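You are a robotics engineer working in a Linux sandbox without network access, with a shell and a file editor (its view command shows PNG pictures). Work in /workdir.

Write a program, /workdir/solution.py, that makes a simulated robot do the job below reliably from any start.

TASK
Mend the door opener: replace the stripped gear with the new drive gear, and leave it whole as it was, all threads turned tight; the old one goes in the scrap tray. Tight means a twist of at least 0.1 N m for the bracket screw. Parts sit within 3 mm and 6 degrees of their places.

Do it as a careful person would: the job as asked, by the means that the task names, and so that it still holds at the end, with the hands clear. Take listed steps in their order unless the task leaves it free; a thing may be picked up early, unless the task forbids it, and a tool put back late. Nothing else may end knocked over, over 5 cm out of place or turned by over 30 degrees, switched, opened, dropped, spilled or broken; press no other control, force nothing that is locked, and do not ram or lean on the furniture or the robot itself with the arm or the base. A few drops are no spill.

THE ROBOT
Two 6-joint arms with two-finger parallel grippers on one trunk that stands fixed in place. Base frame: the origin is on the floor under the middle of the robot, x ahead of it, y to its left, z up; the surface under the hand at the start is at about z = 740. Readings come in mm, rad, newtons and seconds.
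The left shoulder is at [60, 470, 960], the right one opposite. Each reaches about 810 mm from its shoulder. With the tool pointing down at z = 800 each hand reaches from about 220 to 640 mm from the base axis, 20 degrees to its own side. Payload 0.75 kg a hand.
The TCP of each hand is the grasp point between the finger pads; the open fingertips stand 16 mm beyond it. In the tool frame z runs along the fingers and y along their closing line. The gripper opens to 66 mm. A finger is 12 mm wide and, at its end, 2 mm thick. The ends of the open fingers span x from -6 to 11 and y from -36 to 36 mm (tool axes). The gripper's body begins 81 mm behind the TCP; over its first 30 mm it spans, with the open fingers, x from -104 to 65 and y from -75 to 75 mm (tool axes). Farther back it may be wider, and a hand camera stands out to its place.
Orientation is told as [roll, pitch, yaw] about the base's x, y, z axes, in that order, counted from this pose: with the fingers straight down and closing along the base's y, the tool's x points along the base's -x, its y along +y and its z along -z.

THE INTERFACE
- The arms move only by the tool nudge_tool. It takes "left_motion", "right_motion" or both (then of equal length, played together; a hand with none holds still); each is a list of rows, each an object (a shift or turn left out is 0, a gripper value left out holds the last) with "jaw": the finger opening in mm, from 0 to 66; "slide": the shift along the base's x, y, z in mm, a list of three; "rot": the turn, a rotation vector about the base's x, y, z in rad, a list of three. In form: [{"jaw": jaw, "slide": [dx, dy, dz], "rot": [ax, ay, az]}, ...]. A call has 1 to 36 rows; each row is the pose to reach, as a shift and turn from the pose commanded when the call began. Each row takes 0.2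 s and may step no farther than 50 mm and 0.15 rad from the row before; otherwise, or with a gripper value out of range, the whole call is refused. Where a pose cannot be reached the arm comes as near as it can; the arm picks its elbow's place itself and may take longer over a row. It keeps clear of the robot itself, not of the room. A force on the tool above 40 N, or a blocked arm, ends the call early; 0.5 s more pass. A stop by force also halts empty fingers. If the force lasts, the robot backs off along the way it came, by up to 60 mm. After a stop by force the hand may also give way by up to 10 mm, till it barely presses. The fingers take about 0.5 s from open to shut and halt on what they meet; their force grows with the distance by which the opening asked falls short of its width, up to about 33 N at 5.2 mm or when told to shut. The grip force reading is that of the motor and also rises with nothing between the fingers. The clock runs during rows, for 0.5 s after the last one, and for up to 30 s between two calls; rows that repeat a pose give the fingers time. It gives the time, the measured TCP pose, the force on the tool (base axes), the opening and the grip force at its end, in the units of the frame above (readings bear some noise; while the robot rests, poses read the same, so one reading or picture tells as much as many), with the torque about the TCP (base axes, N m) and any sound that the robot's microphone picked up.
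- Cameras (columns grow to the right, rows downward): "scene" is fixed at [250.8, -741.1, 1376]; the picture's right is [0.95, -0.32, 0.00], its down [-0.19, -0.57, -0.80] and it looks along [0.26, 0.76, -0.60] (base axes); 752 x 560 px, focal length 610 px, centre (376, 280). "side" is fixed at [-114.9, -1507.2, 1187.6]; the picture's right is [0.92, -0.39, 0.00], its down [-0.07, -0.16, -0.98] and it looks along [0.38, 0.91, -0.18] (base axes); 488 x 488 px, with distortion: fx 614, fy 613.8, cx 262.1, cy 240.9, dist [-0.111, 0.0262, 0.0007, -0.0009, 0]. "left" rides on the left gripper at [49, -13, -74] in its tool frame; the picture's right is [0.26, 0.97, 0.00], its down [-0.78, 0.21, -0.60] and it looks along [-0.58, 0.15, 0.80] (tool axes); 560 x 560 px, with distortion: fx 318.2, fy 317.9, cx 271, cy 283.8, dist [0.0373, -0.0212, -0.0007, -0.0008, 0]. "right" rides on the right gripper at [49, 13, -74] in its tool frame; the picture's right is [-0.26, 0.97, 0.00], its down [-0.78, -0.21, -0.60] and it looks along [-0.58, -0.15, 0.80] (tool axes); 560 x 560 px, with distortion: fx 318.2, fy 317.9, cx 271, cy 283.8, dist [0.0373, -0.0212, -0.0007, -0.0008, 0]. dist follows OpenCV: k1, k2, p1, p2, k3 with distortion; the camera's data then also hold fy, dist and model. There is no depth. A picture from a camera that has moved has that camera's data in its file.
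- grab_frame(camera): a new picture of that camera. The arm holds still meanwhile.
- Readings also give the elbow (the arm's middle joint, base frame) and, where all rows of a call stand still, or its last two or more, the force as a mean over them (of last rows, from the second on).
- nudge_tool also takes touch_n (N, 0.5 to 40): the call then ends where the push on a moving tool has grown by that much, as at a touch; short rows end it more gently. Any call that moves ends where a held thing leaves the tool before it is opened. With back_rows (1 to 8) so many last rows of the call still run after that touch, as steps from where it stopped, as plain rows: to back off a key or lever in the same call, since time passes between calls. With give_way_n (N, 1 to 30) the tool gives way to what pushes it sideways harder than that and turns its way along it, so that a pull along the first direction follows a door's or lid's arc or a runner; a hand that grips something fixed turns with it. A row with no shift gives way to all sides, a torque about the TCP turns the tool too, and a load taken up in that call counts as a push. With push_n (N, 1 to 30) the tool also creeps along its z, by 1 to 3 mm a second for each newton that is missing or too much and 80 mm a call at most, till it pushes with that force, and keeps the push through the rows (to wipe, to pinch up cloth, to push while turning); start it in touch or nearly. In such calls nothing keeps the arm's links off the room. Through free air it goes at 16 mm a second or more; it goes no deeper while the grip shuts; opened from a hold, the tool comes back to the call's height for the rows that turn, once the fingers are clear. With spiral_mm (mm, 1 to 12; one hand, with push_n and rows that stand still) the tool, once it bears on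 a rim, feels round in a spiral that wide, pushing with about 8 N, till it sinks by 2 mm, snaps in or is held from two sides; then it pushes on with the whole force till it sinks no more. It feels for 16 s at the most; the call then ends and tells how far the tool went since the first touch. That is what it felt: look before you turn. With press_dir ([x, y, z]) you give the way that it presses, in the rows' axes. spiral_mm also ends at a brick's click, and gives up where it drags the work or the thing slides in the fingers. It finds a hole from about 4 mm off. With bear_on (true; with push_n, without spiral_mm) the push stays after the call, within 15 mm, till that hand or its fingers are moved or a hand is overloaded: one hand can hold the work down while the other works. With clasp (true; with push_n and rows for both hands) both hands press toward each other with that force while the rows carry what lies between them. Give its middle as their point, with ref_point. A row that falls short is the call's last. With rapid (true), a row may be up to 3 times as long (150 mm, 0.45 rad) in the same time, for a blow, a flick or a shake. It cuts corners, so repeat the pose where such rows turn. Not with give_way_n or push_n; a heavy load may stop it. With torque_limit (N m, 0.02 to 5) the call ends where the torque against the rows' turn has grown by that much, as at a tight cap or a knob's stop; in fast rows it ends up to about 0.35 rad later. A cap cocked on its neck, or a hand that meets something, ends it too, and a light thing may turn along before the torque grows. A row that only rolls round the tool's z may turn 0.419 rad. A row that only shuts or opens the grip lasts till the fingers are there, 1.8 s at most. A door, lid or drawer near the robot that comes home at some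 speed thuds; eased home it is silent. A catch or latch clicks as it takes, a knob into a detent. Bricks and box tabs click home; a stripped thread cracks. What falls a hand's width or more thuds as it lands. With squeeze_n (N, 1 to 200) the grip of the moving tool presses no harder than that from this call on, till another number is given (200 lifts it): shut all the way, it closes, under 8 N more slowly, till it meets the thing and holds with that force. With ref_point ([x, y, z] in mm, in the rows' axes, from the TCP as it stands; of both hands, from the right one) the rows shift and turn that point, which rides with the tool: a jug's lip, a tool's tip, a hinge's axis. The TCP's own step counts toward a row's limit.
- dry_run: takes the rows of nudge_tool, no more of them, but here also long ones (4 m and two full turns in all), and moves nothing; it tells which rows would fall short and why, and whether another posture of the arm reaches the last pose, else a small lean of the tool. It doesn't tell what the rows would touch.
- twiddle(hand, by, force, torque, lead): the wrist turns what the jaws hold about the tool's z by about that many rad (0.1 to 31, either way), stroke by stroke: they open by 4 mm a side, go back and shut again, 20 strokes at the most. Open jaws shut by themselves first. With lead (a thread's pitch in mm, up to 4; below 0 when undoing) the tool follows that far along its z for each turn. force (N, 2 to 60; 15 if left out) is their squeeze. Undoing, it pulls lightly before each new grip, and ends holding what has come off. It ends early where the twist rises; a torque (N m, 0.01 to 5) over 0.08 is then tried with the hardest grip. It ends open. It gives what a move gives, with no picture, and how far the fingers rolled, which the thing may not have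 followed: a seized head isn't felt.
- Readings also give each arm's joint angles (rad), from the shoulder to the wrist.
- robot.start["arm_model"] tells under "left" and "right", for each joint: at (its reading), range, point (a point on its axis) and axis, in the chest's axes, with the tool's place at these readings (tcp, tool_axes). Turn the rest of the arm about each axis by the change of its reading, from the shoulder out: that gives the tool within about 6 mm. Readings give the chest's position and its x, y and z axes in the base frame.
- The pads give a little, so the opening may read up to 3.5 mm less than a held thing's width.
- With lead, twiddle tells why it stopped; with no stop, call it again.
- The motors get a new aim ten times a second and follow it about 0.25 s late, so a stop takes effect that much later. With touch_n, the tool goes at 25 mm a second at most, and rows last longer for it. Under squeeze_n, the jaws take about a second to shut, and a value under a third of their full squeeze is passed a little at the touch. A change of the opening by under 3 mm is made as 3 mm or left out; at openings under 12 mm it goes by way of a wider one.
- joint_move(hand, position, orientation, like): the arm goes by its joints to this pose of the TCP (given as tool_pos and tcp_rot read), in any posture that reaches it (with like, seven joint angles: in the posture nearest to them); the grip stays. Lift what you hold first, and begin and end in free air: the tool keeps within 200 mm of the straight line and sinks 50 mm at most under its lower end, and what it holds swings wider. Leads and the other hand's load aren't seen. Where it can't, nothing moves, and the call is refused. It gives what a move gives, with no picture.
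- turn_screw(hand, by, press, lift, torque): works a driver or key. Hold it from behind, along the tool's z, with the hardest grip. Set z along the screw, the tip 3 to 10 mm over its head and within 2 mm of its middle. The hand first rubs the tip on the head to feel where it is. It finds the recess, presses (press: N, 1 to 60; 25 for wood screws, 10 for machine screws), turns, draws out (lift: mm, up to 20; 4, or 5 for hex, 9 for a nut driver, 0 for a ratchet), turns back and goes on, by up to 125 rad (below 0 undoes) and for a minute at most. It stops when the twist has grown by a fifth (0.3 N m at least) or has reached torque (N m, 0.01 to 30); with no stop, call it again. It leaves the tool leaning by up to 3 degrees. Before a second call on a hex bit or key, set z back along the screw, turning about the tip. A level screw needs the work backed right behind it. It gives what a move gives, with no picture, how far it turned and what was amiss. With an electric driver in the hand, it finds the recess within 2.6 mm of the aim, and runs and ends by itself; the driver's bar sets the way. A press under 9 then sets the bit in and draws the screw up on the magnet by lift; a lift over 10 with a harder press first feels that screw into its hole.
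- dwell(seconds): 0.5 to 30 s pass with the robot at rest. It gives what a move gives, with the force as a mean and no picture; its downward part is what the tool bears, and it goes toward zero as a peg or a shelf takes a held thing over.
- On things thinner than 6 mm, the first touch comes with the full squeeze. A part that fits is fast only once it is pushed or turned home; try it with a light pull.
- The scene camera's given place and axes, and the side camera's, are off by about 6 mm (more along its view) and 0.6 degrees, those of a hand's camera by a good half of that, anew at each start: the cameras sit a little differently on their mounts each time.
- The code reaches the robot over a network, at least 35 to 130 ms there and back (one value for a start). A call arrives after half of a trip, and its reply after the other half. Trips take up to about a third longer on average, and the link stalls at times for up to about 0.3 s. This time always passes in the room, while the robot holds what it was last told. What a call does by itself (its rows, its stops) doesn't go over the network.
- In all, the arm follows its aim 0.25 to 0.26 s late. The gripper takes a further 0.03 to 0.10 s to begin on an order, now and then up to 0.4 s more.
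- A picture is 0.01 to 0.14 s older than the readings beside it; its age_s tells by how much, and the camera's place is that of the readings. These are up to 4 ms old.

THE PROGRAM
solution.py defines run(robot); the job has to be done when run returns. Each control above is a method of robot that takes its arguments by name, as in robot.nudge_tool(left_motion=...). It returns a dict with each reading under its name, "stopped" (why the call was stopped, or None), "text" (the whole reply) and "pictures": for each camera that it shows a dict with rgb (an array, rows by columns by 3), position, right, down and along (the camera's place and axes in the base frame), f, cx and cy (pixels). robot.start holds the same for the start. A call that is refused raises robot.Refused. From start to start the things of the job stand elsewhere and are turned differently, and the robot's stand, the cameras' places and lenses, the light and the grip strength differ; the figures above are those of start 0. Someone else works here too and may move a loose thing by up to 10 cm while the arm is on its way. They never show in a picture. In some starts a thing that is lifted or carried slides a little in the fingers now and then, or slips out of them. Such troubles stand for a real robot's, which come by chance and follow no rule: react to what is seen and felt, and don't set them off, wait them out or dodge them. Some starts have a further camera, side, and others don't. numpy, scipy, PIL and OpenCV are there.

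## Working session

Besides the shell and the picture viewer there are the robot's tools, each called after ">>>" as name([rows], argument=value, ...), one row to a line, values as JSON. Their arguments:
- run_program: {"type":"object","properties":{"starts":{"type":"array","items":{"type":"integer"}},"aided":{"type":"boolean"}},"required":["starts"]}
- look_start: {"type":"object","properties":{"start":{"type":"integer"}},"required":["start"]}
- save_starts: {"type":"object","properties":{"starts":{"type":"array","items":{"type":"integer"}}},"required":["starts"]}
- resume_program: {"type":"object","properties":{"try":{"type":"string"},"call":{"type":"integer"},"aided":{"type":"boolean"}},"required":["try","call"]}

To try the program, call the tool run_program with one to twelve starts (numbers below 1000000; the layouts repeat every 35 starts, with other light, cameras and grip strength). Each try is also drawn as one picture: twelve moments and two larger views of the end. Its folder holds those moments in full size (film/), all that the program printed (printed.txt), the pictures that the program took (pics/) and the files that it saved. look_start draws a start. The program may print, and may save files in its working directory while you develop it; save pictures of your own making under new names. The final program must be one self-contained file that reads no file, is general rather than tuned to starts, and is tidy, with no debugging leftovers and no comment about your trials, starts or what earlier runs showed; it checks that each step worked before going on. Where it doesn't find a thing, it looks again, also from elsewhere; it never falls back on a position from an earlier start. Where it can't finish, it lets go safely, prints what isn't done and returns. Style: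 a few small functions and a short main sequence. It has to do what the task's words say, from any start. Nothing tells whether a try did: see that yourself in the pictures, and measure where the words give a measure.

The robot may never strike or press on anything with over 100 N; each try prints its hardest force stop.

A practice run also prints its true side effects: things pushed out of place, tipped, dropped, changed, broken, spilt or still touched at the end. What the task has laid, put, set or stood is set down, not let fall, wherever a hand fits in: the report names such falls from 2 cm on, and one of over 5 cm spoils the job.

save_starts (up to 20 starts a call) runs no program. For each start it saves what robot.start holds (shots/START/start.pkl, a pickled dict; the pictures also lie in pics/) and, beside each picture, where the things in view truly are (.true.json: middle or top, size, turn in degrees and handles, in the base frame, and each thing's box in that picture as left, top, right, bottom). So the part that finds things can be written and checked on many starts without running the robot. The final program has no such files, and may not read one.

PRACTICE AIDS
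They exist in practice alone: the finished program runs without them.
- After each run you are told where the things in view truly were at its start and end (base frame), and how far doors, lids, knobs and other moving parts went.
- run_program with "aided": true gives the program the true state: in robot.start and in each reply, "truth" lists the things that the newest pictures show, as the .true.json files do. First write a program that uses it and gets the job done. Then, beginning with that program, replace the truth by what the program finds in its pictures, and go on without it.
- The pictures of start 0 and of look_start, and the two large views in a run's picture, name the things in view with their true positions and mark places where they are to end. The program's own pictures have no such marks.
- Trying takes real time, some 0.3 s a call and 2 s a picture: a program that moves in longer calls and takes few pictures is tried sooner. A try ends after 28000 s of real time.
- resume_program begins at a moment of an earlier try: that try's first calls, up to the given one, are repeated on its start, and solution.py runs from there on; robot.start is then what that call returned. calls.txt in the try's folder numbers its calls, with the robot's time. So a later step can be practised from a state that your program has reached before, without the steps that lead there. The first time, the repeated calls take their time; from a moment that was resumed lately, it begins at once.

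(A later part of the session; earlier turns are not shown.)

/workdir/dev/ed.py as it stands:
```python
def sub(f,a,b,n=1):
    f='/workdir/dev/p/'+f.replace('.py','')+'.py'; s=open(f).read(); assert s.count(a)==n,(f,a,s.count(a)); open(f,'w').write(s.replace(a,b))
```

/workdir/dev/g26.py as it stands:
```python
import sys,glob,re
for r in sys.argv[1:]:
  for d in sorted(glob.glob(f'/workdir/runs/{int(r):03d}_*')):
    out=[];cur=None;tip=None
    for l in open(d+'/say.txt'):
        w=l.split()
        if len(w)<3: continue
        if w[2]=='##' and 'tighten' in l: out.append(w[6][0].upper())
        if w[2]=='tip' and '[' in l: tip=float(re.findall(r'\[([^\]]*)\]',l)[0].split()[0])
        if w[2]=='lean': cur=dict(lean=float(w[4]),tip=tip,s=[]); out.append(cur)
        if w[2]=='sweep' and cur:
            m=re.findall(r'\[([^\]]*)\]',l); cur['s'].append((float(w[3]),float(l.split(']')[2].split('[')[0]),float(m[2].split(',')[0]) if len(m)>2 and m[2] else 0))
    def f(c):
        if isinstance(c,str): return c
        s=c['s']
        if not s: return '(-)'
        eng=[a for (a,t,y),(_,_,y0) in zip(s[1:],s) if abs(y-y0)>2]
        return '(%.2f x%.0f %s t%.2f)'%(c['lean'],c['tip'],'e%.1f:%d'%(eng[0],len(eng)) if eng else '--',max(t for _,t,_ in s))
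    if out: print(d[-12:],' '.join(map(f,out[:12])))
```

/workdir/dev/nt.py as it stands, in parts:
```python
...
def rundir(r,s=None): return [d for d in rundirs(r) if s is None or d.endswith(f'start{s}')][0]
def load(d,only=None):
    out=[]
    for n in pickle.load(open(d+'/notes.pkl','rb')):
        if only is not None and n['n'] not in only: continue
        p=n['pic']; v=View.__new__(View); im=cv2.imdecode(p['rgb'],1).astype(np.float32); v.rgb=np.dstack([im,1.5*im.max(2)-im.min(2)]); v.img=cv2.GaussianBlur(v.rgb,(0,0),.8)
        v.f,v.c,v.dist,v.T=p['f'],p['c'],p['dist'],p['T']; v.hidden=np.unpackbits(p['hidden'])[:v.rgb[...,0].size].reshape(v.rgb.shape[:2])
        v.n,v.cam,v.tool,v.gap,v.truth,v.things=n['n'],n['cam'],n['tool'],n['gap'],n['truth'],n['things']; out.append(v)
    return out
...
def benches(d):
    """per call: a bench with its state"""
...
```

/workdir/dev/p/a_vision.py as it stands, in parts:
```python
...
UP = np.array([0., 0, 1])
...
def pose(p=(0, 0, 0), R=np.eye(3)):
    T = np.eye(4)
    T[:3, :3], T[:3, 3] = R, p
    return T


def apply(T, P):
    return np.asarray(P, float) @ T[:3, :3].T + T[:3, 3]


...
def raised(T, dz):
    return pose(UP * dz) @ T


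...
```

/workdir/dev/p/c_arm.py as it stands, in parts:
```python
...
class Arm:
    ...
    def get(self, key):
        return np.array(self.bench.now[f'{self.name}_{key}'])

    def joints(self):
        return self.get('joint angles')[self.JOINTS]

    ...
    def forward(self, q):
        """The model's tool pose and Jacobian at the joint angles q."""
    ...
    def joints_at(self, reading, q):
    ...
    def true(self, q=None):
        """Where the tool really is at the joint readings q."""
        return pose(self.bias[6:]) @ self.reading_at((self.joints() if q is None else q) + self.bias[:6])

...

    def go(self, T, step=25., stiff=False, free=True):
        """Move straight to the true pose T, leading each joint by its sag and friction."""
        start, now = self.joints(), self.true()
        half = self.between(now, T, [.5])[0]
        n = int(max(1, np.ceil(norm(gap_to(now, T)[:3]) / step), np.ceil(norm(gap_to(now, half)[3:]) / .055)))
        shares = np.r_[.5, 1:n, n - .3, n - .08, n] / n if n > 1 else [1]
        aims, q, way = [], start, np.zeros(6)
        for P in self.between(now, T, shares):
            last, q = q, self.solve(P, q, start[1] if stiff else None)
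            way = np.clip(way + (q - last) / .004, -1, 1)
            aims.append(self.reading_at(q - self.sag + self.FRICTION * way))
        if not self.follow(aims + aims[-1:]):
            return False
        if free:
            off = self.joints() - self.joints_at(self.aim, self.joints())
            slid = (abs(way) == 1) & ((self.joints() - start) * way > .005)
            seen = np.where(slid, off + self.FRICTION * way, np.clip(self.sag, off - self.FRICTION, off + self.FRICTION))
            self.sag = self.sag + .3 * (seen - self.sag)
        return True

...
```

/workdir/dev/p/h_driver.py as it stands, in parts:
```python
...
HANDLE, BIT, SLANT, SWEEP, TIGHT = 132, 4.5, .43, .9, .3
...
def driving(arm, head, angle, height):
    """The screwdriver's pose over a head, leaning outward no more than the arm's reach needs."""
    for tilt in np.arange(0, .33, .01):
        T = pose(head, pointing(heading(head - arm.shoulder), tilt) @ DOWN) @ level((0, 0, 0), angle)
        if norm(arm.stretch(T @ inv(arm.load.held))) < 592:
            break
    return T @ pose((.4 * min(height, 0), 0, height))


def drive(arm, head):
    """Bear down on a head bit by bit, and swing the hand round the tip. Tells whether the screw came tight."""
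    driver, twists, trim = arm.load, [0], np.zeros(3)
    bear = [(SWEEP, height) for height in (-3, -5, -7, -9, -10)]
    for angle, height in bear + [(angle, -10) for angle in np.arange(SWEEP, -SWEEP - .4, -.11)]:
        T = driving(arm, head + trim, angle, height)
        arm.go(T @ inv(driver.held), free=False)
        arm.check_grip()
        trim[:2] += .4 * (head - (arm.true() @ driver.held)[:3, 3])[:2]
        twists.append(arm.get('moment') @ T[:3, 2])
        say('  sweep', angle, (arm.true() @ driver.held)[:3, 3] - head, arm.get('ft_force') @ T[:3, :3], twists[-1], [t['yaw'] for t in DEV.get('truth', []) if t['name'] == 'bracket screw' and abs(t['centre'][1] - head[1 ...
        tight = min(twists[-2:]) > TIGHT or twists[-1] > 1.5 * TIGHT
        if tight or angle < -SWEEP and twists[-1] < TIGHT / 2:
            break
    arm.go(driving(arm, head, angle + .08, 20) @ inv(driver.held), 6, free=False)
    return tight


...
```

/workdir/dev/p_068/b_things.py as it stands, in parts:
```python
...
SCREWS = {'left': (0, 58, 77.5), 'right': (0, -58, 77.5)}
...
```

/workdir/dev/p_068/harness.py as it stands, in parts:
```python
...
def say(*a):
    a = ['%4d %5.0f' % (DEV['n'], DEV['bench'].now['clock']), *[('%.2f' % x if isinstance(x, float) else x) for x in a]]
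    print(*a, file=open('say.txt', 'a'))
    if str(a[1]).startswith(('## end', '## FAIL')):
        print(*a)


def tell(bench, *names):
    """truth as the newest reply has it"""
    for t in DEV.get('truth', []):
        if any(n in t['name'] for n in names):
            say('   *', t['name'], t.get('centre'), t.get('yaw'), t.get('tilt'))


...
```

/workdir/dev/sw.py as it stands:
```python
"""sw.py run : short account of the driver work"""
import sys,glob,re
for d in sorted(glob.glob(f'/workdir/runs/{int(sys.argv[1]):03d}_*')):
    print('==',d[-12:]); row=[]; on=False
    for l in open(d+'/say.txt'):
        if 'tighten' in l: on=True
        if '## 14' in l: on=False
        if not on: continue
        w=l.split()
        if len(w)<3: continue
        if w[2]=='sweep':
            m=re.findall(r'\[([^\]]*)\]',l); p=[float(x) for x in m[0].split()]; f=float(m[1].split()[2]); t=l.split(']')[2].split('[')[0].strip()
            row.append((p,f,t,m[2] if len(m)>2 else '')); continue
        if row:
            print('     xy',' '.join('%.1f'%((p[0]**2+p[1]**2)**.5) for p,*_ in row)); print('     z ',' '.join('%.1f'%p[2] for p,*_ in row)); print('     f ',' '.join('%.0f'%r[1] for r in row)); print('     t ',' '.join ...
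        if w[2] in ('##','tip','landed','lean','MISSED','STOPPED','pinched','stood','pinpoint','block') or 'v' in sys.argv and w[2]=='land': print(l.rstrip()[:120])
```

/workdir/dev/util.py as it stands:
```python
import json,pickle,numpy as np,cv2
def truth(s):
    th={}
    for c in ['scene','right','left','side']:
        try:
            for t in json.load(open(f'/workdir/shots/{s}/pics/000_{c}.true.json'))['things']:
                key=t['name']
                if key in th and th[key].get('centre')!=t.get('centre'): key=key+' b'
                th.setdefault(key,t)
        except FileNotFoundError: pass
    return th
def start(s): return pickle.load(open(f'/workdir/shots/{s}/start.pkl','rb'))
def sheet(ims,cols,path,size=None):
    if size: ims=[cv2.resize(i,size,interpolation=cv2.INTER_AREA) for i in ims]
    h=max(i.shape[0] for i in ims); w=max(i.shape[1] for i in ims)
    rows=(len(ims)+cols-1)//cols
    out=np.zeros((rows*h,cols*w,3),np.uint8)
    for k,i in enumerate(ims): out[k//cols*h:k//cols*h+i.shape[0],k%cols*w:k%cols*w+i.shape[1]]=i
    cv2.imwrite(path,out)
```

```bash
cd /workdir/dev; grep -v "route\|locate" /workdir/runs/076_start143/say.txt | sed -n '6,34p;55,80p' | cut -c1-130; cat g18.py; python3 g18.py 76 143 762 782 right
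```

```text
 703  1152 lean 0.30 0.21
 704  1153     land [-3.28 -3.99 11.24]
 705  1154     land [-0.31 -1.61  9.91]
 706  1156     land [-0.03 -0.88  5.27]
 707  1157     land [-0.03 -0.88  5.17]
 708  1158     land [-0.1  -0.75  5.07]
 709  1159     land [-0.19  2.91  4.9 ]
 710  1160     land [ 0.96 -0.13  3.  ]
 711  1162     land [-0.73 -0.87  1.83]
 712  1163     land [-0.74 -0.87  1.94]
 713  1164     land [1.19 0.84 1.96]
 714  1165     land [ 0.35  0.58 -0.01]
 715  1166     land [ 0.25  0.58 -0.11]
 716  1168     land [ 0.14  0.55 -0.24]
 717  1169     land [-1.49 -1.1   1.22]
 718  1170     land [-1.49 -1.1   1.22]
 719  1171     land [-0.81 -0.89  1.39]
 720  1172     land [1.23 0.64 2.18]
 721  1173     land [1.23 0.63 2.08]
 722  1174     land [1.08 1.57 0.92]
 723  1176     land [-0.41 -0.63  0.17]
 724  1177     land [-0.87 -1.17  0.48]
 725  1179     landed [-0.45 -0.68  0.3 ] [-6.  -6.6 -1.2] 20
 726  1180   sweep 0.90 [ 0.06  0.62 -0.14] [-4.23  6.25  5.78] 0.05 [-43.0]
 727  1181   sweep 0.90 [-0.52  2.12  0.2 ] [ 2.85 -4.67  6.28] 0.05 [-43.0]
 728  1182   sweep 0.90 [-0.21  2.32  0.36] [ 5.95 -8.89  1.62] 0.06 [-43.0]
 729  1182   sweep 0.90 [-0.34  2.7   0.33] [-2.86  5.43  7.23] -0.06 [-43.0]
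 730  1184   sweep 0.90 [-0.2   2.88  0.32] [ 1.44 -2.57  9.05] 0.03 [-43.0]
 731  1184   sweep 0.90 [-0.13  2.86  0.32] [ 6.   -6.92  7.18] 0.07 [-43.0]
 762  1235 pinpoint [0.05 0.18 0.  ] 1.00
 762  1235 lean 0.31 0.22
 763  1236     land [-3.05 -3.65 13.34]
 764  1237     land [-0.4  -1.57 11.26]
 765  1238     land [ 1.19 -0.42 10.47]
 766  1240     land [-0.39  0.28  6.23]
 767  1241     land [-0.    0.78  5.69]
 768  1242     land [0.15 0.43 4.09]
 769  1244     landed [0.63 0.81 4.19] [-8.  -9.5  4.4] 5
 770  1244   sweep 0.90 [2.25 2.62 4.06] [-2.64  4.37  6.45] 0.07 [-71.0]
 771  1246   sweep 0.90 [2.27 2.81 4.19] [-5.3   9.48  5.41] -0.03 [-71.0]
 772  1246   sweep 0.90 [2.63 3.16 4.29] [ 4.71 -7.48  8.8 ] 0.04 [-71.0]
 773  1248   sweep 0.90 [2.66 3.12 4.29] [-5.17  7.76  5.9 ] -0.07 [-71.0]
 774  1248   sweep 0.90 [2.42 2.66 4.15] [-1.62  4.52  6.37] -0.05 [-71.0]
 775  1250   sweep 0.90 [2.03 1.34 4.23] [-2.78  5.68  5.21] -0.11 [-71.0]
 776  1251   sweep 0.79 [1.69 1.37 4.13] [ 0.25 -0.48  7.11] -0.03 [-71.0]
 777  1253   sweep 0.68 [-0.72 -2.63  1.7 ] [ 2.72 -2.96  7.06] 0.13 [-71.0]
 778  1255   sweep 0.57 [-0.86 -2.    2.25] [-6.75  3.62  5.59] -0.04 [-72.0]
 779  1257   sweep 0.46 [-0.67 -1.62  2.18] [ 0.05 -0.33  9.38] 0.02 [-72.0]
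 780  1258   sweep 0.35 [-0.98 -1.53  2.26] [-5.22  1.79  7.11] 0.01 [-72.0]
 781  1260   sweep 0.24 [-0.8  -0.79  2.31] [-9.81  2.98  8.93] -0.00 [-72.0]
 782  1262   sweep 0.13 [-1.13 -0.89  2.43] [-7.94  1.03  6.32] -0.05 [-72.0]
 783  1264   sweep 0.02 [-1.13 -0.79  2.4 ] [-8.42 -0.42  7.83] 0.01 [-72.0]
 784  1265   sweep -0.09 [-1.47 -0.38  2.57] [9.42 1.15 7.49] -0.04 [-72.0]
 785  1267   sweep -0.20 [-1.66 -0.25  2.59] [-12.36  -2.39   9.74] -0.02 [-72.0]
 786  1269   sweep -0.31 [-1.49 -0.1   2.51] [-0.24 -1.35 10.49] -0.00 [-72.0]
from nt import *
np.set_printoptions(precision=3,suppress=True,linewidth=200)
r,s,a,b=map(int,sys.argv[1:5]); h=sys.argv[5]
for n,B in benches(rundir(r,s)):
    if a<=n<=b:
        arm=getattr(B,h); q=arm.joints(); qa=arm.joints_at(arm.aim,q)
        print(n,'q',q,'q-aim',q-qa,'stretch true %.0f aim %.0f'%(norm(arm.stretch(arm.true())),norm(arm.stretch(arm.aim))))
print(arm.sag,arm.bias,arm.points,arm.axes,arm.zero)
762 q [ 0.869  0.815  0.74   0.44   1.096 -1.204] q-aim [ 0.002  0.017  0.003 -0.008  0.014  0.007] stretch true 589 aim 583
763 q [ 0.869  0.827  0.74   0.442  1.08  -1.213] q-aim [-0.     0.014  0.006 -0.004  0.011  0.004] stretch true 589 aim 584
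764 q [ 0.869  0.833  0.738  0.442  1.066 -1.213] q-aim [ 0.     0.014  0.006 -0.008  0.01   0.004] stretch true 589 aim 584
765 q [ 0.869  0.836  0.738  0.442  1.059 -1.213] q-aim [-0.     0.01   0.007 -0.01   0.006  0.004] stretch true 589 aim 584
766 q [ 0.869  0.843  0.738  0.447  1.056 -1.213] q-aim [-0.001  0.012  0.006 -0.006  0.004  0.001] stretch true 589 aim 584
767 q [ 0.869  0.843  0.74   0.447  1.052 -1.215] q-aim [-0.     0.01   0.007 -0.005  0.001  0.002] stretch true 589 aim 584
768 q [ 0.869  0.846  0.74   0.447  1.052 -1.215] q-aim [ 0.     0.011  0.005 -0.005 -0.001  0.003] stretch true 589 aim 584
769 q [ 0.869  0.85   0.731  0.445  1.058 -1.211] q-aim [-0.     0.003 -0.002 -0.006  0.007  0.005] stretch true 590 aim 584
770 q [ 0.867  0.852  0.731  0.449  1.049 -1.218] q-aim [ 0.001  0.008 -0.005 -0.005  0.007  0.009] stretch true 590 aim 584
771 q [ 0.867  0.859  0.716  0.447  1.061 -1.218] q-aim [ 0.001  0.003  0.007  0.002 -0.005 -0.003] stretch true 590 aim 586
772 q [ 0.866  0.853  0.73   0.454  1.047 -1.222] q-aim [ 0.001  0.007 -0.012  0.003  0.002  0.007] stretch true 590 aim 583
773 q [ 0.869  0.853  0.728  0.447  1.049 -1.222] q-aim [ 0.004 -0.003  0.008 -0.    -0.017 -0.001] stretch true 590 aim 585
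774 q [ 0.867  0.85   0.733  0.449  1.049 -1.234] q-aim [ 0.006  0.007 -0.018 -0.002 -0.002 -0.004] stretch true 590 aim 583
775 q [ 0.867  0.852  0.73   0.449  1.058 -1.234] q-aim [ 0.003 -0.004  0.009  0.006 -0.019 -0.019] stretch true 590 aim 585
776 q [ 0.876  0.846  0.737  0.419  1.035 -1.108] q-aim [-0.002  0.003 -0.008  0.006 -0.013 -0.02 ] stretch true 589 aim 583
777 q [ 0.885  0.845  0.738  0.379  1.031 -0.97 ] q-aim [-0.004  0.004 -0.007  0.005 -0.004 -0.019] stretch true 589 aim 583
778 q [ 0.901  0.834  0.756  0.328  1.    -0.826] q-aim [-0.002  0.002 -0.006 -0.004 -0.001 -0.009] stretch true 588 aim 582
779 q [ 0.911  0.834  0.754  0.283  0.988 -0.672] q-aim [-0.004  0.005 -0.012 -0.004  0.003  0.004] stretch true 588 aim 581
780 q [ 0.923  0.833  0.752  0.236  0.977 -0.538] q-aim [-0.005 -0.001 -0.002 -0.001 -0.004 -0.004] stretch true 587 aim 582
781 q [ 0.937  0.829  0.761  0.182  0.963 -0.389] q-aim [-0.004  0.008 -0.021 -0.005  0.012  0.002] stretch true 587 aim 580
782 q [ 0.949  0.834  0.747  0.129  0.969 -0.253] q-aim [-0.007  0.004 -0.006  0.003  0.003 -0.013] stretch true 588 aim 582
[-0.     0.029  0.003 -0.006  0.008  0.004] [ 0.027  0.004  0.003 -0.067 -0.004  0.077  5.953  2.022  1.984] [[  60.1 -470.   911.9]
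 [  60.1 -470.   960. ]
 [ 159.8 -336.8 1216.6]
 [ 279.6 -176.7 1210.5]
 [ 339.5  -96.7 1207.4]
 [ 338.4  -97.9 1102.7]] [[ 0.     0.     1.   ]
 [-0.801  0.599  0.   ]
 [-0.801  0.599  0.   ]
 [ 0.599  0.8   -0.031]
 [-0.801  0.599  0.001]
 [-0.01  -0.012 -1.   ]] [0.928 0.379 1.222 0.001 1.555 0.923]
```

```bash
cd /workdir/dev; cat > g27.py <<'E'
from nt import *
np.set_printoptions(precision=3,suppress=True,linewidth=200)
for r,s,a,b in ((76,143,700,795),(72,148,690,950),(72,107,660,900),(72,152,600,800)):
    X=[];Y=[]
    for n,B in benches(rundir(r,s)):
        arm=B.right
        if a<=n<=b and arm.load is B.driver:
            q=arm.joints(); qa=arm.joints_at(arm.aim,q); J=arm.forward(q)[1]
            w=np.r_[arm.get('ft_force'),arm.get('moment')]
            X.append(q-qa); Y.append(J[:3].T@w[:3]/1000+J[3:].T@w[3:])
    X,Y=np.array(X),np.array(Y)
    fits=[np.polyfit(X[:,k],Y[:,k],1) for k in range(6)]
    print(s,len(X),'K',np.array([f[0] for f in fits]),'zero',np.array([-f[1]/f[0] for f in fits]),'corr',np.array([np.corrcoef(X[:,k],Y[:,k])[0,1] for k in range(6)]))
E
python3 g27.py
```

```text
143 96 K [ 41.612 136.414 141.785  24.405  48.353   5.658] zero [-0.004  0.026  0.005 -0.004 -0.006  0.003] corr [0.23  0.533 0.605 0.378 0.237 0.801]
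148 261 K [112.319  69.219  62.422  31.317  68.046   5.934] zero [ 0.     0.025  0.006 -0.    -0.004  0.001] corr [0.521 0.343 0.282 0.578 0.316 0.813]
107 111 K [ 11.315  51.221 131.686  27.831  94.325   5.768] zero [-0.02   0.019  0.008 -0.004 -0.002  0.001] corr [0.064 0.231 0.457 0.666 0.39  0.694]
152 102 K [ -3.51   98.053 152.656  30.784  54.243   6.61 ] zero [ 0.012  0.019  0.008  0.003 -0.004 -0.005] corr [-0.017  0.438  0.484  0.616  0.369  0.804]
```

```bash
cd /workdir/dev; cp p/h_driver.py /tmp/h_ramp.py; python3 - <<'E'
from ed import sub
sub('c_arm.py','''    def go(self, T, step=25., stiff=False, free=True):
        """Move straight to the true pose T, leading each joint by its sag and friction."""''','''    def go(self, T, step=25., stiff=False, free=True, bear=0.):
        """Move straight to the true pose T, leading each joint by its sag and friction, and the shoulder by bear."""''')
sub('c_arm.py','''q - self.sag + self.FRICTION * way))''','''q - self.sag + self.FRICTION * way + [0, bear, 0, 0, 0, 0]))''')
sub('h_driver.py','''    """Bear down on a head bit by bit, and swing the hand round the tip. Tells whether the screw came tight."""
    driver, twists, trim = arm.load, [0], np.zeros(3)
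    bear = [(SWEEP, height) for height in (-3, -5, -7, -9, -10)]
    for angle, height in bear + [(angle, -10) for angle in np.arange(SWEEP, -SWEEP - .4, -.11)]:
        T = driving(arm, head + trim, angle, height)
        arm.go(T @ inv(driver.held), free=False)
''','''    """Bear down on a head and swing the hand round the tip. Tells whether the screw came tight."""
    driver, twists, trim = arm.load, [0], np.zeros(3)
    for angle in np.arange(SWEEP, -SWEEP - .4, -.11):
        trim[2] = max((arm.true() @ driver.held)[2, 3] - head[2], -4)
        T = driving(arm, head + trim, angle, 0)
        arm.go(T @ inv(driver.held), free=False, bear=.025)
''')
sub('h_driver.py','''    return T @ pose((.4 * min(height, 0), 0, height))''','''    return T @ pose(UP * height)''')
E
python3 mp.py only=0,11,12,13
```

```text
(no output)
```

>>> run_program(starts=[143,148,107,137,120,128], aided=true)

```text
start 143: the program ran to its end; ended at 185 s after 128 calls; force stops 0; side effects: none; picture: runs/077_start143/film.png
truly, at the start (base frame, mm): new drive gear middle [480.0, 429.0, 755.0], turned -46.0 degrees; bearing bracket middle [450.0, 60.0, 818.0], turned -90.0 degrees; chain sprocket middle [450.0, 60.0, 833.0], turned -90.0 degrees; bracket screw middle [450.0, 118.0, 811.0], turned -90.0 degrees; bracket screw middle [450.0, 2.0, 811.0], turned -90.0 degrees; shaft cap middle [450.0, 60.0, 851.0], turned -90.0 degrees; stripped gear middle [450.0, 60.0, 789.0], turned -90.0 degrees; scrap tray inside top [545.0, -194.0, 744.0], turned 16.0 degrees; cross screwdriver middle [352.0, -187.0, 848.0], turned -95.0 degrees; screw block middle [334.0, -126.0, 775.0], turned -77.0 degrees; scrap tray middle [545.0, -194.0, 754.0], turned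 -74.0 degrees
truly, at the end (base frame, mm): new drive gear middle [480.0, 429.0, 755.0], turned -46.0 degrees; bearing bracket middle [450.0, 60.0, 818.0], turned -90.0 degrees; chain sprocket middle [450.0, 60.0, 833.0], turned -90.0 degrees; bracket screw middle [450.0, 118.0, 811.0], turned -125.0 degrees; bracket screw middle [450.0, 2.0, 811.0], turned -122.0 degrees; shaft cap middle [450.0, 60.0, 851.0], turned -90.0 degrees; stripped gear middle [450.0, 60.0, 789.0], turned -90.0 degrees; scrap tray inside top [545.0, -194.0, 744.0], turned 16.0 degrees; cross screwdriver middle [346.0, -190.0, 848.0], turned -17.0 degrees; screw block middle [334.0, -126.0, 775.0], turned -77.0 degrees; scrap tray middle [545.0, -194.0, 754.0], turned -74.0 degrees
 128   185 ## end 17 cpu 9.62

start 148: the program ran to its end; ended at 241 s after 151 calls; force stops 0; side effects: none; picture: runs/077_start148/film.png
truly, at the start (base frame, mm): new drive gear middle [526.0, 341.0, 755.0], turned 95.0 degrees; bearing bracket middle [450.0, 60.0, 818.0], turned -90.0 degrees; chain sprocket middle [450.0, 60.0, 833.0], turned -90.0 degrees; bracket screw middle [450.0, 118.0, 811.0], turned -90.0 degrees; bracket screw middle [450.0, 2.0, 811.0], turned -90.0 degrees; shaft cap middle [450.0, 60.0, 851.0], turned -90.0 degrees; stripped gear middle [450.0, 60.0, 789.0], turned -90.0 degrees; scrap tray inside top [589.0, -158.0, 744.0], turned -20.0 degrees; cross screwdriver middle [340.0, -227.0, 848.0], turned -121.0 degrees; screw block middle [351.0, -165.0, 775.0], turned -103.0 degrees; scrap tray middle [589.0, -158.0, 754.0], turned -110.0 degrees
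truly, at the end (base frame, mm): new drive gear middle [526.0, 341.0, 755.0], turned 95.0 degrees; bearing bracket middle [450.0, 60.0, 818.0], turned -90.0 degrees; chain sprocket middle [450.0, 60.0, 833.0], turned -90.0 degrees; bracket screw middle [450.0, 118.0, 811.0], turned -126.0 degrees; bracket screw middle [450.0, 2.0, 811.0], turned -123.0 degrees; shaft cap middle [450.0, 60.0, 851.0], turned -90.0 degrees; stripped gear middle [450.0, 60.0, 789.0], turned -90.0 degrees; scrap tray inside top [589.0, -158.0, 744.0], turned -20.0 degrees; cross screwdriver middle [336.0, -231.0, 848.0], turned -16.0 degrees; screw block middle [352.0, -165.0, 775.0], turned -103.0 degrees; scrap tray middle [589.0, -158.0, 754.0], turned -110.0 degrees
 151   241 ## end 17 cpu 11.15

start 107: the program ran to its end; ended at 325 s after 220 calls; force stops 0; side effects: none; picture: runs/077_start107/film.png
truly, at the start (base frame, mm): new drive gear middle [603.0, 124.0, 755.0], turned 151.0 degrees; bearing bracket middle [450.0, 60.0, 818.0], turned -90.0 degrees; chain sprocket middle [450.0, 60.0, 833.0], turned -90.0 degrees; bracket screw middle [450.0, 118.0, 811.0], turned -90.0 degrees; bracket screw middle [450.0, 2.0, 811.0], turned -90.0 degrees; shaft cap middle [450.0, 60.0, 851.0], turned -90.0 degrees; stripped gear middle [450.0, 60.0, 789.0], turned -90.0 degrees; scrap tray inside top [627.0, -147.0, 744.0], turned 11.0 degrees; cross screwdriver middle [332.0, -287.0, 848.0], turned -124.0 degrees; screw block middle [346.0, -225.0, 775.0], turned -106.0 degrees
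truly, at the end (base frame, mm): new drive gear middle [603.0, 124.0, 755.0], turned 151.0 degrees; bearing bracket middle [450.0, 60.0, 818.0], turned -90.0 degrees; chain sprocket middle [450.0, 60.0, 833.0], turned -90.0 degrees; bracket screw middle [450.0, 118.0, 811.0], turned -131.0 degrees; bracket screw middle [450.0, 2.0, 811.0], turned -122.0 degrees; shaft cap middle [450.0, 60.0, 851.0], turned -90.0 degrees; stripped gear middle [450.0, 60.0, 789.0], turned -90.0 degrees; scrap tray inside top [627.0, -147.0, 744.0], turned 11.0 degrees; cross screwdriver middle [326.0, -285.0, 848.0], turned -59.0 degrees; screw block middle [347.0, -225.0, 775.0], turned -105.0 degrees; scrap tray middle [627.0, -147.0, 754.0], turned -79.0 degrees
 220   325 ## end 17 cpu 11.82

start 137: the program ran to its end; ended at 266 s after 200 calls; force stops 1, the hardest at 40 N; side effects: opn driver is still touched; picture: runs/077_start137/film.png
truly, at the start (base frame, mm): new drive gear middle [612.0, 176.0, 755.0], turned 76.0 degrees; bearing bracket middle [450.0, 60.0, 818.0], turned -90.0 degrees; chain sprocket middle [450.0, 60.0, 833.0], turned -90.0 degrees; bracket screw middle [450.0, 118.0, 811.0], turned -90.0 degrees; bracket screw middle [450.0, 2.0, 811.0], turned -90.0 degrees; shaft cap middle [450.0, 60.0, 851.0], turned -90.0 degrees; stripped gear middle [450.0, 60.0, 789.0], turned -90.0 degrees; scrap tray inside top [674.0, -151.0, 744.0], turned -35.0 degrees; cross screwdriver middle [349.0, -235.0, 848.0], turned -121.0 degrees; screw block middle [360.0, -173.0, 775.0], turned -103.0 degrees; scrap tray middle [674.0, -151.0, 754.0], turned -125.0 degrees
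truly, at the end (base frame, mm): new drive gear middle [612.0, 176.0, 755.0], turned 76.0 degrees; bearing bracket middle [450.0, 60.0, 818.0], turned -90.0 degrees; chain sprocket middle [450.0, 60.0, 833.0], turned -90.0 degrees; bracket screw middle [450.0, 118.0, 811.0], turned -126.0 degrees; bracket screw middle [450.0, 2.0, 811.0], turned -122.0 degrees; shaft cap middle [450.0, 60.0, 851.0], turned -90.0 degrees; stripped gear middle [450.0, 60.0, 789.0], turned -90.0 degrees; scrap tray inside top [674.0, -151.0, 744.0], turned -35.0 degrees; cross screwdriver middle [319.0, -294.0, 943.0], turned 76.0 degrees; screw block middle [361.0, -173.0, 775.0], turned -103.0 degrees; scrap tray middle [674.0, -151.0, 754.0], turned -125.0 degrees
<run_path>.Failed: the tip of the screwdriver was not seen
 200   266 ## FAILED in 13

start 120: the program ran to its end; ended at 185 s after 118 calls; force stops 0; side effects: none; picture: runs/077_start120/film.png
truly, at the start (base frame, mm): new drive gear middle [464.0, 322.0, 755.0], turned -63.0 degrees; bearing bracket middle [400.0, 60.0, 818.0], turned -90.0 degrees; chain sprocket middle [400.0, 60.0, 833.0], turned -90.0 degrees; bracket screw middle [400.0, 118.0, 811.0], turned -90.0 degrees; bracket screw middle [400.0, 2.0, 811.0], turned -90.0 degrees; shaft cap middle [400.0, 60.0, 851.0], turned -90.0 degrees; stripped gear middle [400.0, 60.0, 789.0], turned -90.0 degrees; scrap tray inside top [529.0, -180.0, 744.0], turned 1.0 degrees; cross screwdriver middle [404.0, -317.0, 848.0], turned -94.0 degrees; screw block middle [386.0, -256.0, 775.0], turned -76.0 degrees; scrap tray middle [529.0, -180.0, 754.0], turned -89.0 degrees
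truly, at the end (base frame, mm): new drive gear middle [464.0, 322.0, 755.0], turned -63.0 degrees; bearing bracket middle [400.0, 60.0, 818.0], turned -90.0 degrees; chain sprocket middle [400.0, 60.0, 833.0], turned -90.0 degrees; bracket screw middle [400.0, 118.0, 811.0], turned -120.0 degrees; bracket screw middle [400.0, 2.0, 811.0], turned -118.0 degrees; shaft cap middle [400.0, 60.0, 851.0], turned -90.0 degrees; stripped gear middle [400.0, 60.0, 789.0], turned -90.0 degrees; scrap tray inside top [529.0, -180.0, 744.0], turned 1.0 degrees; cross screwdriver middle [397.0, -320.0, 848.0], turned -30.0 degrees; screw block middle [385.0, -257.0, 775.0], turned -76.0 degrees; scrap tray middle [529.0, -180.0, 754.0], turned -89.0 degrees
 118   185 ## end 17 cpu 9.53

start 128: the program ran to its end; ended at 205 s after 132 calls; force stops 0; side effects: none; picture: runs/077_start128/film.png
truly, at the start (base frame, mm): new drive gear middle [505.0, 149.0, 755.0], turned 157.0 degrees; bearing bracket middle [350.0, -40.0, 818.0], turned -90.0 degrees; chain sprocket middle [350.0, -40.0, 833.0], turned -90.0 degrees; bracket screw middle [350.0, 18.0, 811.0], turned -90.0 degrees; bracket screw middle [350.0, -98.0, 811.0], turned -90.0 degrees; shaft cap middle [350.0, -40.0, 851.0], turned -90.0 degrees; stripped gear middle [350.0, -40.0, 789.0], turned -90.0 degrees; scrap tray inside top [496.0, -286.0, 744.0], turned -14.0 degrees; cross screwdriver middle [325.0, -303.0, 848.0], turned -111.0 degrees; screw block middle [325.0, -240.0, 775.0], turned -93.0 degrees; scrap tray middle [496.0, -286.0, 754.0], turned -104.0 degrees; leaflet middle [709.0, -2.0, 873.0], turned -87.0 degrees
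truly, at the end (base frame, mm): new drive gear middle [505.0, 149.0, 755.0], turned 157.0 degrees; bearing bracket middle [350.0, -40.0, 818.0], turned -90.0 degrees; chain sprocket middle [350.0, -40.0, 833.0], turned -90.0 degrees; bracket screw middle [350.0, 18.0, 811.0], turned -117.0 degrees; bracket screw middle [350.0, -98.0, 811.0], turned -124.0 degrees; shaft cap middle [350.0, -40.0, 851.0], turned -90.0 degrees; stripped gear middle [350.0, -40.0, 789.0], turned -90.0 degrees; scrap tray inside top [496.0, -286.0, 744.0], turned -14.0 degrees; cross screwdriver middle [323.0, -307.0, 848.0], turned -126.0 degrees; screw block middle [326.0, -240.0, 775.0], turned -93.0 degrees; scrap tray middle [496.0, -286.0, 754.0], turned -104.0 degrees
 132   205 ## end 17 cpu 10.59
```

```bash
cd /workdir/dev; python3 g26.py 77; python3 sw.py 77 | awk '/start107/,/start120/' | cut -c1-150;  awk '/## 13/,0' /workdir/runs/077_start137/say.txt | cut -c1-170 | head -90
```

```text
077_start107 R (0.00 x56 e0.3:6 t0.39) L (0.26 x52 e0.2:5 t0.30) (0.26 x53 -- t0.30) (0.26 x53 e-0.2:2 t0.45)
077_start120 R (0.00 x56 e0.2:5 t0.38) L (0.12 x52 e0.1:5 t0.33)
077_start128 R (0.00 x53 e0.2:6 t0.48) L (0.00 x52 e0.1:5 t0.35)
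077_start137 R (0.00 x57 e0.2:5 t0.43) L (0.17 x57 e0.2:6 t0.45)
077_start143 R (0.00 x57 e0.2:5 t0.42) L (0.18 x58 e0.2:6 t0.39)
077_start148 R (0.00 x55 e0.3:6 t0.44) L (0.22 x52 e0.3:7 t0.31) (0.22 x53 e-0.3:1 t0.42)
== 077_start107
  19    31 ## 11 tighten the right screw
  23    38 block [4.27 2.66 1.56] 0.90
  26    48 pinched [ 1.34  0.79 -1.1 ] 25.8 [-1.3 -0.4  4.4]
  33    59 tip [ 55.57   0.65 119.43] [453.22  13.   836.6 ]
  33    59 pinpoint [0.04 0.19 0.  ] 0.94
  33    59 lean 0.06 0.00
  40    68     landed [-0.43  0.35  0.19] [ 0.  -1.1  2.7] 5
     xy 1.3 1.7 1.9 1.7 1.9 1.8 1.9 2.2 2.1 2.2 3.0
     z  0.3 0.3 0.0 -0.6 -0.6 -0.6 -0.6 -0.6 -0.6 -0.6 -0.5
     f  8 7 6 1 9 9 6 7 6 3 -2
     t  .01 .05 .04 .08 .05 .08 .18 .24 .28 .39 .34 | -90.0 -122.0
  52    88 ## 12 tighten the left screw
  58    95 tip [ 52.45   0.52 120.78] [455.24  15.87 837.9 ]
  63   103 pinpoint [0.13 0.58 0.  ] 1.00
  63   103 lean 0.32 0.26
  78   121     landed [-0.12  0.71  0.56] [4.4 2.5 8.9] 13
     xy 0.5 1.1 1.3 0.9 0.8 0.7 1.0 1.1 1.1 1.0 1.0 0.7 1.1 1.0 1.9 0.9 1.4 1.4
     z  0.7 0.9 0.7 0.7 0.6 -0.1 -0.0 -0.0 0.1 0.3 0.5 0.6 0.7 1.4 2.2 1.6 1.2 1.0
     f  3 5 4 3 3 4 2 11 1 2 3 1 2 1 3 7 7 10
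     t  -0.09 .05 .01 .03 .04 .07 .16 .21 .30 .27 .29 .02 .02 .06 .04 .04 .05 .06 | -90.0 -119.0
 105   159 tip [ 52.61   0.43 120.71] [457.07  12.71 838.9 ]
 110   167 pinpoint [0.12 0.57 0.  ] 1.00
 110   167 lean 0.32 0.26
 124   184     landed [0.5  1.19 1.38] [0.1 1.  3.7] 12
     xy 0.7 1.1 0.9 0.7 0.8 0.8 0.7 1.0 0.9 0.9 1.6 1.0 0.9 0.8 1.0 1.3 1.4 1.1
     z  0.8 0.8 1.0 0.9 0.8 0.9 0.7 0.7 0.6 0.1 0.0 0.3 0.2 0.8 0.6 0.8 0.7 0.7
     f  6 3 4 3 3 4 1 2 2 -1 2 6 6 2 10 0 9 10
     t  -0.07 .07 .05 .01 .04 .04 .01 .01 -0.01 .07 .30 .02 .08 .01 .07 .08 .08 .08 | -119.0 -122.0
 151   225 tip [ 52.96   0.42 120.57] [454.22  14.14 837.65]
 156   232 pinpoint [0.15 0.54 0.  ] 1.00
 156   232 lean 0.32 0.26
 167   246     landed [-0.49  1.4   1.71] [3.4 3.6 6.9] 9
     xy 1.5 1.3 1.2 1.3 1.1 1.5 1.6 1.8 2.5 2.2 1.7 1.5
     z  1.7 1.4 1.2 0.4 0.4 0.6 0.8 0.6 0.3 0.1 -0.1 -0.1
     f  11 3 2 3 14 11 6 5 11 1 1 -1
     t  -0.07 .05 .05 .04 .01 .01 .00 -0.05 -0.01 .07 .38 .45 | -122.0 -131.0
 180   264 ## 13 put the screwdriver back
 188   276 tip [ 51.99   0.75 120.97] [ 326.33 -284.62  840.22]
 188   276 block [-2.87 -1.69 -1.35] 0.59
 188   276 pinpoint [1.14 0.76 0.  ] 0.69
 210   304     landed [ 1.32  0.19 -5.59] [-2.  -1.4  0.5] 20
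 215   314 stood [3.03 1.5  0.71] [-1.2 -2.3 11.2]
 220   325 block [0.2  2.7  0.16] 0.87
 220   325 ## end 17 cpu 11.82
== 077_start120
 108   159 ## 13 put the screwdriver back
 108   159   route right [array([436.,  97., 946.]), array([ 314., -243.,  981.])] room 0.50 [-6.57  2.93]
 109   160 STOPPED stopped in row 5 (right hand): the force on the tool passed its limit at 40 N (the readings are from after the stop); the commanded pose is now the mea
 110   161 MISSED the right arm was stopped on its way
 110   161   route right [array([419.,  73., 942.]), array([ 349.,  -46., 1030.])] room 1.00 [ 1.47 15.  ]
 113   165   locate right [ 1.11 -1.18 -0.71] [-0.19 -0.07  0.06] 0.86 [1.26 1.34 1.12]
 113   165   route right [array([ 349.,  -45., 1031.]), array([ 312., -250.,  981.])] room 21.74 [15. 15.]
 116   170   locate right [1.16 0.9  2.04] [ 0.23 -0.31 -0.02] 0.12 [4.44 2.71 3.3 ]
 116   170   route right [array([ 312., -250.,  988.]), array([ 324., -261.,  967.])] room 14.16 [15. 15.]
 119   174   locate right [0. 0. 0.] [-0.  0. -0.] 0.00 [6.49 4.45 7.52]
 119   174 dark [269.46   1.8 ] [14  5] 0.8562957
 119   174   route right [array([ 324., -260.,  967.]), array([ 339., -257.,  981.])] room 13.66 [15. 15.]
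 122   176   locate right [10.43  2.27 10.44] [ 0.96 -2.32 -0.59] 0.06 [2.46 4.08 5.12]
 122   176   route right [array([ 337., -258.,  979.]), array([ 324., -261.,  967.])] room 14.16 [15. 15.]
 125   178   locate right [0. 0. 0.] [ 0.  0. -0.] 0.00 [6.37 4.41 7.64]
 125   178 dark [270.71   5.54] [14 66] 0.9280203
 125   178 MISSED the tip of the screwdriver was not seen
 125   178   route right [array([ 324., -260.,  974.]), array([ 349.,  -46., 1030.])] room 19.95 [15. 15.]
 128   183   locate right [-0.37 -0.08 -0.11] [-0.01  0.01 -0.01] 0.89 [1.44 1.56 1.2 ]
 128   183   route right [array([ 349.,  -46., 1024.]), array([ 310., -258.,  981.])] room 22.92 [15. 15.]
 131   188   locate right [3.31 2.87 6.15] [ 0.78 -0.79 -0.13] 0.08 [4.71 2.98 3.5 ]
 131   188   route right [array([ 310., -258.,  986.]), array([ 322., -268.,  967.])] room 18.02 [15. 15.]
 134   191   locate right [0. 0. 0.] [ 0.  0. -0.] 0.00 [6.7  4.56 7.62]
 134   191 dark [210.59   3.76] [8 8] 0.89591587
 134   191   route right [array([ 323., -268.,  966.]), array([ 337., -265.,  981.])] room 16.19 [15. 15.]
 137   193   locate right [0. 0. 0.] [-0.  0. -0.] 0.00 [6.36 4.43 7.43]
 137   193   route right [array([ 336., -266.,  977.]), array([ 322., -268.,  967.])] room 18.02 [15. 15.]
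 140   195   locate right [0. 0. 0.] [ 0.  0. -0.] 0.00 [6.6  4.53 7.75]
 140   195 dark [221.9    1.54] [18  4] 0.92955303
 140   195 MISSED the tip of the screwdriver was not seen
 140   195   route right [array([ 322., -268.,  972.]), array([ 349.,  -46., 1030.])] room 21.00 [15. 15.]
 143   200   locate right [-0.1  -0.27 -0.01] [-0.01 -0.01  0.01] 0.90 [1.56 1.77 1.29]
 143   200   route right [array([ 349.,  -45., 1025.]), array([ 308., -266.,  981.])] room 18.94 [15. 15.]
 146   206   locate right [3.32 2.67 6.05] [ 0.73 -0.83 -0.1 ] 0.04 [4.94 3.24 3.67]
 146   206   route right [array([ 308., -265.,  987.]), array([ 320., -276.,  967.])] room 23.18 [15. 15.]
 149   209   locate right [0. 0. 0.] [ 0.  0. -0.] 0.00 [6.98 4.74 7.84]
 149   209 dark [270.79   4.85] [17 11] 0.8525744
 149   209   route right [array([ 319., -276.,  966.]), array([ 335., -273.,  981.])] room 22.52 [15. 15.]
 152   211   locate right [0. 0. 0.] [-0.  0. -0.] 0.00 [6.64 4.62 7.59]
 152   211   route right [array([ 333., -273.,  977.]), array([ 320., -276.,  967.])] room 23.18 [15. 15.]
 155   213   locate right [0. 0. 0.] [0. 0. 0.] 0.00 [6.89 4.71 7.96]
 155   213 dark [244.81   6.31] [71 22] 0.89085144
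 155   213 MISSED the tip of the screwdriver was not seen
 155   213   route right [array([ 320., -276.,  972.]), array([ 349.,  -46., 1030.])] room 21.00 [15. 15.]
 158   219   locate right [-0.22 -0.29  0.02] [ 0.04 -0.   -0.07] 0.89 [1.6  1.93 1.35]
 158   219   route right [array([ 349.,  -45., 1024.]), array([ 306., -274.,  981.])] room 21.71 [15. 15.]
 161   224   locate right [0. 0. 0.] [ 0.  0. -0.] 0.00 [6.65 4.76 8.21]
 161   224   route right [array([ 307., -273.,  985.]), array([ 318., -284.,  967.])] room 29.21 [15. 15.]
 164   226   locate right [0. 0. 0.] [ 0.  0. -0.] 0.00 [7.15 4.83 7.89]
 164   226 dark [267.94   1.68] [7 4] 0.78239864
 164   226   route right [array([ 317., -285.,  966.]), array([ 333., -280.,  981.])] room 29.30 [15. 15.]
 167   228   locate right [0. 0. 0.] [ 0.  0. -0.] 0.00 [6.76 4.72 7.64]
 167   228   route right [array([ 332., -281.,  977.]), array([ 318., -284.,  967.])] room 29.21 [15. 15.]
 170   231   locate right [0. 0. 0.] [ 0.  0. -0.] 0.00 [7.01 4.8  7.99]
 170   231 dark [261.19   1.02] [29  3] 0.91755325
 170   231 MISSED the tip of the screwdriver was not seen
 170   231   route right [array([ 318., -282.,  971.]), array([ 349.,  -46., 1030.])] room 21.00 [15. 15.]
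 173   236   locate right [ 0.01  0.22 -0.09] [ 0.02 -0.07  0.06] 0.91 [1.66 2.06 1.46]
 173   236   route right [array([ 349.,  -46., 1024.]), array([ 304., -281.,  981.])] room 23.33 [15. 15.]
 176   241   locate right [0. 0. 0.] [-0.  0. -0.] 0.00 [6.78 4.83 8.33]
 176   241   route right [array([ 305., -282.,  986.]), array([ 316., -292.,  967.])] room 35.78 [15. 15.]
 179   243   locate right [0. 0. 0.] [ 0.  0. -0.] 0.00 [7.28 4.92 7.97]
 179   243 dark [216.81   1.53] [18  4] 0.7549206
 179   243   route right [array([ 317., -292.,  967.]), array([ 331., -288.,  981.])] room 35.01 [15. 15.]
 182   246   locate right [0. 0. 0.] [ 0.  0. -0.] 0.00 [6.95 4.83 7.72]
 182   246   route right [array([ 330., -289.,  977.]), array([ 316., -292.,  967.])] room 35.78 [15. 15.]
 185   248   locate right [0. 0. 0.] [ 0.  0. -0.] 0.00 [7.19 4.9  8.07]
 185   248 dark [216.81   1.53] [18  4] 0.75518507
 185   248 MISSED the tip of the screwdriver was not seen
 185   248   route right [array([ 316., -291.,  972.]), array([ 349.,  -46., 1030.])] room 21.00 [15. 15.]
 188   253   locate right [0.   0.04 0.16] [ 0.05 -0.05  0.02] 0.88 [1.64 2.15 1.43]
 188   253   route right [array([ 350.,  -45., 1024.]), array([ 302., -289.,  981.])] room 21.41 [15. 15.]
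 191   259   locate right [0. 0. 0.] [ 0.  0. -0.] 0.00 [6.98 4.94 8.44]
 191   259   route right [array([ 304., -289.,  986.]), array([ 314., -299.,  967.])] room 42.71 [15. 15.]
 194   261   locate right [0. 0. 0.] [-0.  0.  0.] 0.00 [7.48 5.04 8.09]
 194   261 dark [241.76   5.46] [71 39] 0.73374754
 194   261   route right [array([ 314., -298.,  966.]), array([ 329., -296.,  981.])] room 40.59 [15. 15.]
 197   263   locate right [0. 0. 0.] [ 0.  0. -0.] 0.00 [7.13 4.95 7.86]
 197   263   route right [array([ 327., -297.,  977.]), array([ 314., -299.,  967.])] room 42.71 [15. 15.]
 200   266   locate right [0. 0. 0.] [ 0.  0. -0.] 0.00 [7.39 5.01 8.21]
 200   266 dark [242.5   5.5] [71 68] 0.8722178
 200   266 MISSED the tip of the screwdriver was not seen
 200   266 Traceback (most recent call last):
  File "solution.py", line 1388, in attempt
    return action(bench, *arguments)
  File "solution.py", line 1349, in return_driver
    stand_driver(bench.holder())
    ~~~~~~~~~~~~^^^^^^^^^^^^^^^^
  File "solution.py", line 1326, in stand_driver
    view = hover(arm, level(apply(block.T @ HOLSTER, UP * 92), yaw) @ pose((-24 - 8 * driver.misses, 12, 0)))
```

```bash
cd /workdir/dev; grep "^ *10[0-9] " /workdir/runs/077_start137/say.txt | cut -c1-150; python3 g18.py 77 137 104 110 right | head -7; python3 - <<'E'
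import pickle,numpy as np
L=pickle.load(open('/workdir/runs/077_start137/log.pkl','rb'))
for n,name,kw,r in L:
    if n in (107,108,109): print(n,name,r.get('right_tool_pos'),r.get('right_ft_force'),r['text'][:150],[(t['centre'],t.get('tilt')) for t in r.get('truth',[]) if 'driver' in t['name']],[np.round(x['slide'],1).tolist() for x in kw['right_motion']][:9])
E
```

```text
 100   145   sweep 0.46 [-0.81  0.37  0.35] [-4.27  1.89  1.15] -0.05 [-90.0]
 101   146   sweep 0.35 [-0.66  0.32 -0.4 ] [ 0.27 -1.01  5.18] 0.05 [-90.0]
 102   148   sweep 0.24 [-0.07  1.3  -0.19] [-10.99   3.18   1.47] 0.05 [-96.0]
 103   149   sweep 0.13 [-0.18  1.57 -0.39] [-7.    1.14 12.99] 0.11 [-101.0]
 104   151   sweep 0.02 [ 0.11  1.75 -0.44] [12.62 -0.24  4.53] 0.24 [-107.0]
 105   153   sweep -0.09 [ 0.33  1.91 -0.24] [-10.5   -0.99   9.3 ] 0.28 [-113.0]
 106   155   sweep -0.20 [ 0.01  1.62 -0.42] [16.24  3.02  3.25] 0.31 [-119.0]
 107   156   sweep -0.31 [ 0.25  1.76 -0.38] [-6.85 -3.49  7.9 ] 0.45 [-125.0]
 108   159 ## 13 put the screwdriver back
 108   159   route right [array([436.,  97., 946.]), array([ 314., -243.,  981.])] room 0.50 [-6.57  2.93]
 109   160 STOPPED stopped in row 5 (right hand): the force on the tool passed its limit at 40 N (the readings are from after the stop); the commanded
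104 q [ 0.991  0.923  0.597 -0.014  1.026 -0.075] q-aim [ 0.002  0.014  0.008 -0.005 -0.004 -0.026] stretch true 589 aim 594
105 q [ 1.007  0.953  0.536 -0.077  1.07   0.065] q-aim [ 0.002 -0.008 -0.003 -0.004 -0.    -0.033] stretch true 593 aim 597
106 q [ 1.021  0.935  0.574 -0.133  1.045  0.195] q-aim [ 0.     0.022 -0.007  0.004  0.    -0.048] stretch true 590 aim 594
107 q [ 1.037  0.953  0.541 -0.195  1.075  0.34 ] q-aim [ 0.001 -0.01   0.005  0.001 -0.012 -0.045] stretch true 592 aim 597
108 q [ 1.026  0.93   0.578 -0.152  1.073  0.279] q-aim [ 0.003  0.068  0.009 -0.003 -0.007  0.003] stretch true 591 aim 596
109 q [ 1.009  0.744  0.942 -0.091  0.887  0.182] q-aim [-0.002  0.024  0.008 -0.005  0.003 -0.001] stretch true 559 aim 565
110 q [ 1.009  0.744  0.941 -0.089  0.887  0.182] q-aim [-0.002  0.025  0.006 -0.002  0.002 -0.002] stretch true 559 aim 565
107 nudge_tool [438.7, 103.0, 943.8] [-3.9, -8.0, 6.5] clock: 156.4
left_tool_pos: [294.5, 403.8, 1063.1]
left_tcp_rot: [-0.016, 0.003, 0.035]
left_ft_force: [0.0, 0.4, 0.8]
left_moment: [-0.01, 0.02, 0.01 [([437.0, 103.0, 918.0], 96)] [[-1.3, 2.8, -13.2], [-1.3, 1.7, -18.7], [-0.3, -0.3, -18.5], [0.0, -0.9, -18.5], [0.2, -1.2, -18.5], [0.2, -1.2, -18.5]]
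108 nudge_tool [436.3, 99.1, 943.4] [16.3, 27.7, -3.1] clock: 158.6
left_tool_pos: [294.5, 403.8, 1063.1]
left_tcp_rot: [-0.016, 0.003, 0.035]
left_ft_force: [-0.5, 0.6, -0.4]
left_moment: [-0.03, 0.01, 0. [([435.0, 99.0, 917.0], 98)] [[-1.3, 3.1, 37.7], [-0.8, 1.8, 40.1], [-0.9, -0.2, 44.9], [-1.2, -1.8, 49.8], [-1.5, -3.0, 53.2], [-1.5, -3.3, 54.3], [-1.6, -3.5, 54.7], [-1.6, -3.5, 54.7]]
109 nudge_tool [419.3, 74.6, 939.0] [-5.7, -8.9, -2.8] clock: 160.0
left_tool_pos: [294.5, 403.7, 1063.1]
left_tcp_rot: [-0.016, 0.003, 0.035]
left_ft_force: [-0.4, -0.6, 0.4]
left_moment: [-0.01, 0.01, -0 [([423.0, 80.0, 912.0], 114)] [[-4.6, -7.8, -19.0], [-8.4, -19.0, -18.2], [-16.3, -41.4, -16.7], [-24.1, -64.0, -15.3], [-32.0, -86.6, -13.8], [-40.0, -109.2, -12.3], [-47.9, -131.9, -10.8], [-55.8, -154.6, -9.3], [-63.8, -177.4, -7.8]]
```

```bash
cd /workdir/dev; cat > x_out.py <<'E'
def extra(bench):
    arm, driver = bench.right, bench.driver
    head = apply(bench.opener.T, SCREWS['left'])
    angle = -.31
    for back, height in ((.08, 20), (.08, 20), (.15, 20), (0, 20), (.1, 35), (.1, 50)):
        arm.go(raised(driving(arm, head, angle + back, 0), height) @ inv(driver.held), 6, free=False)
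        say('out', back, height, (arm.true() @ driver.held)[:3, 3] - head, arm.get('ft_force'), arm.get('moment')); tell(bench, 'screwdriver', 'bracket screw')
        if (arm.true() @ driver.held)[2, 3] - head[2] > 10: break
E
python3 mp.py from=77:137:c107 x=x_out
```

```text
resume 077_start137 call 107
```

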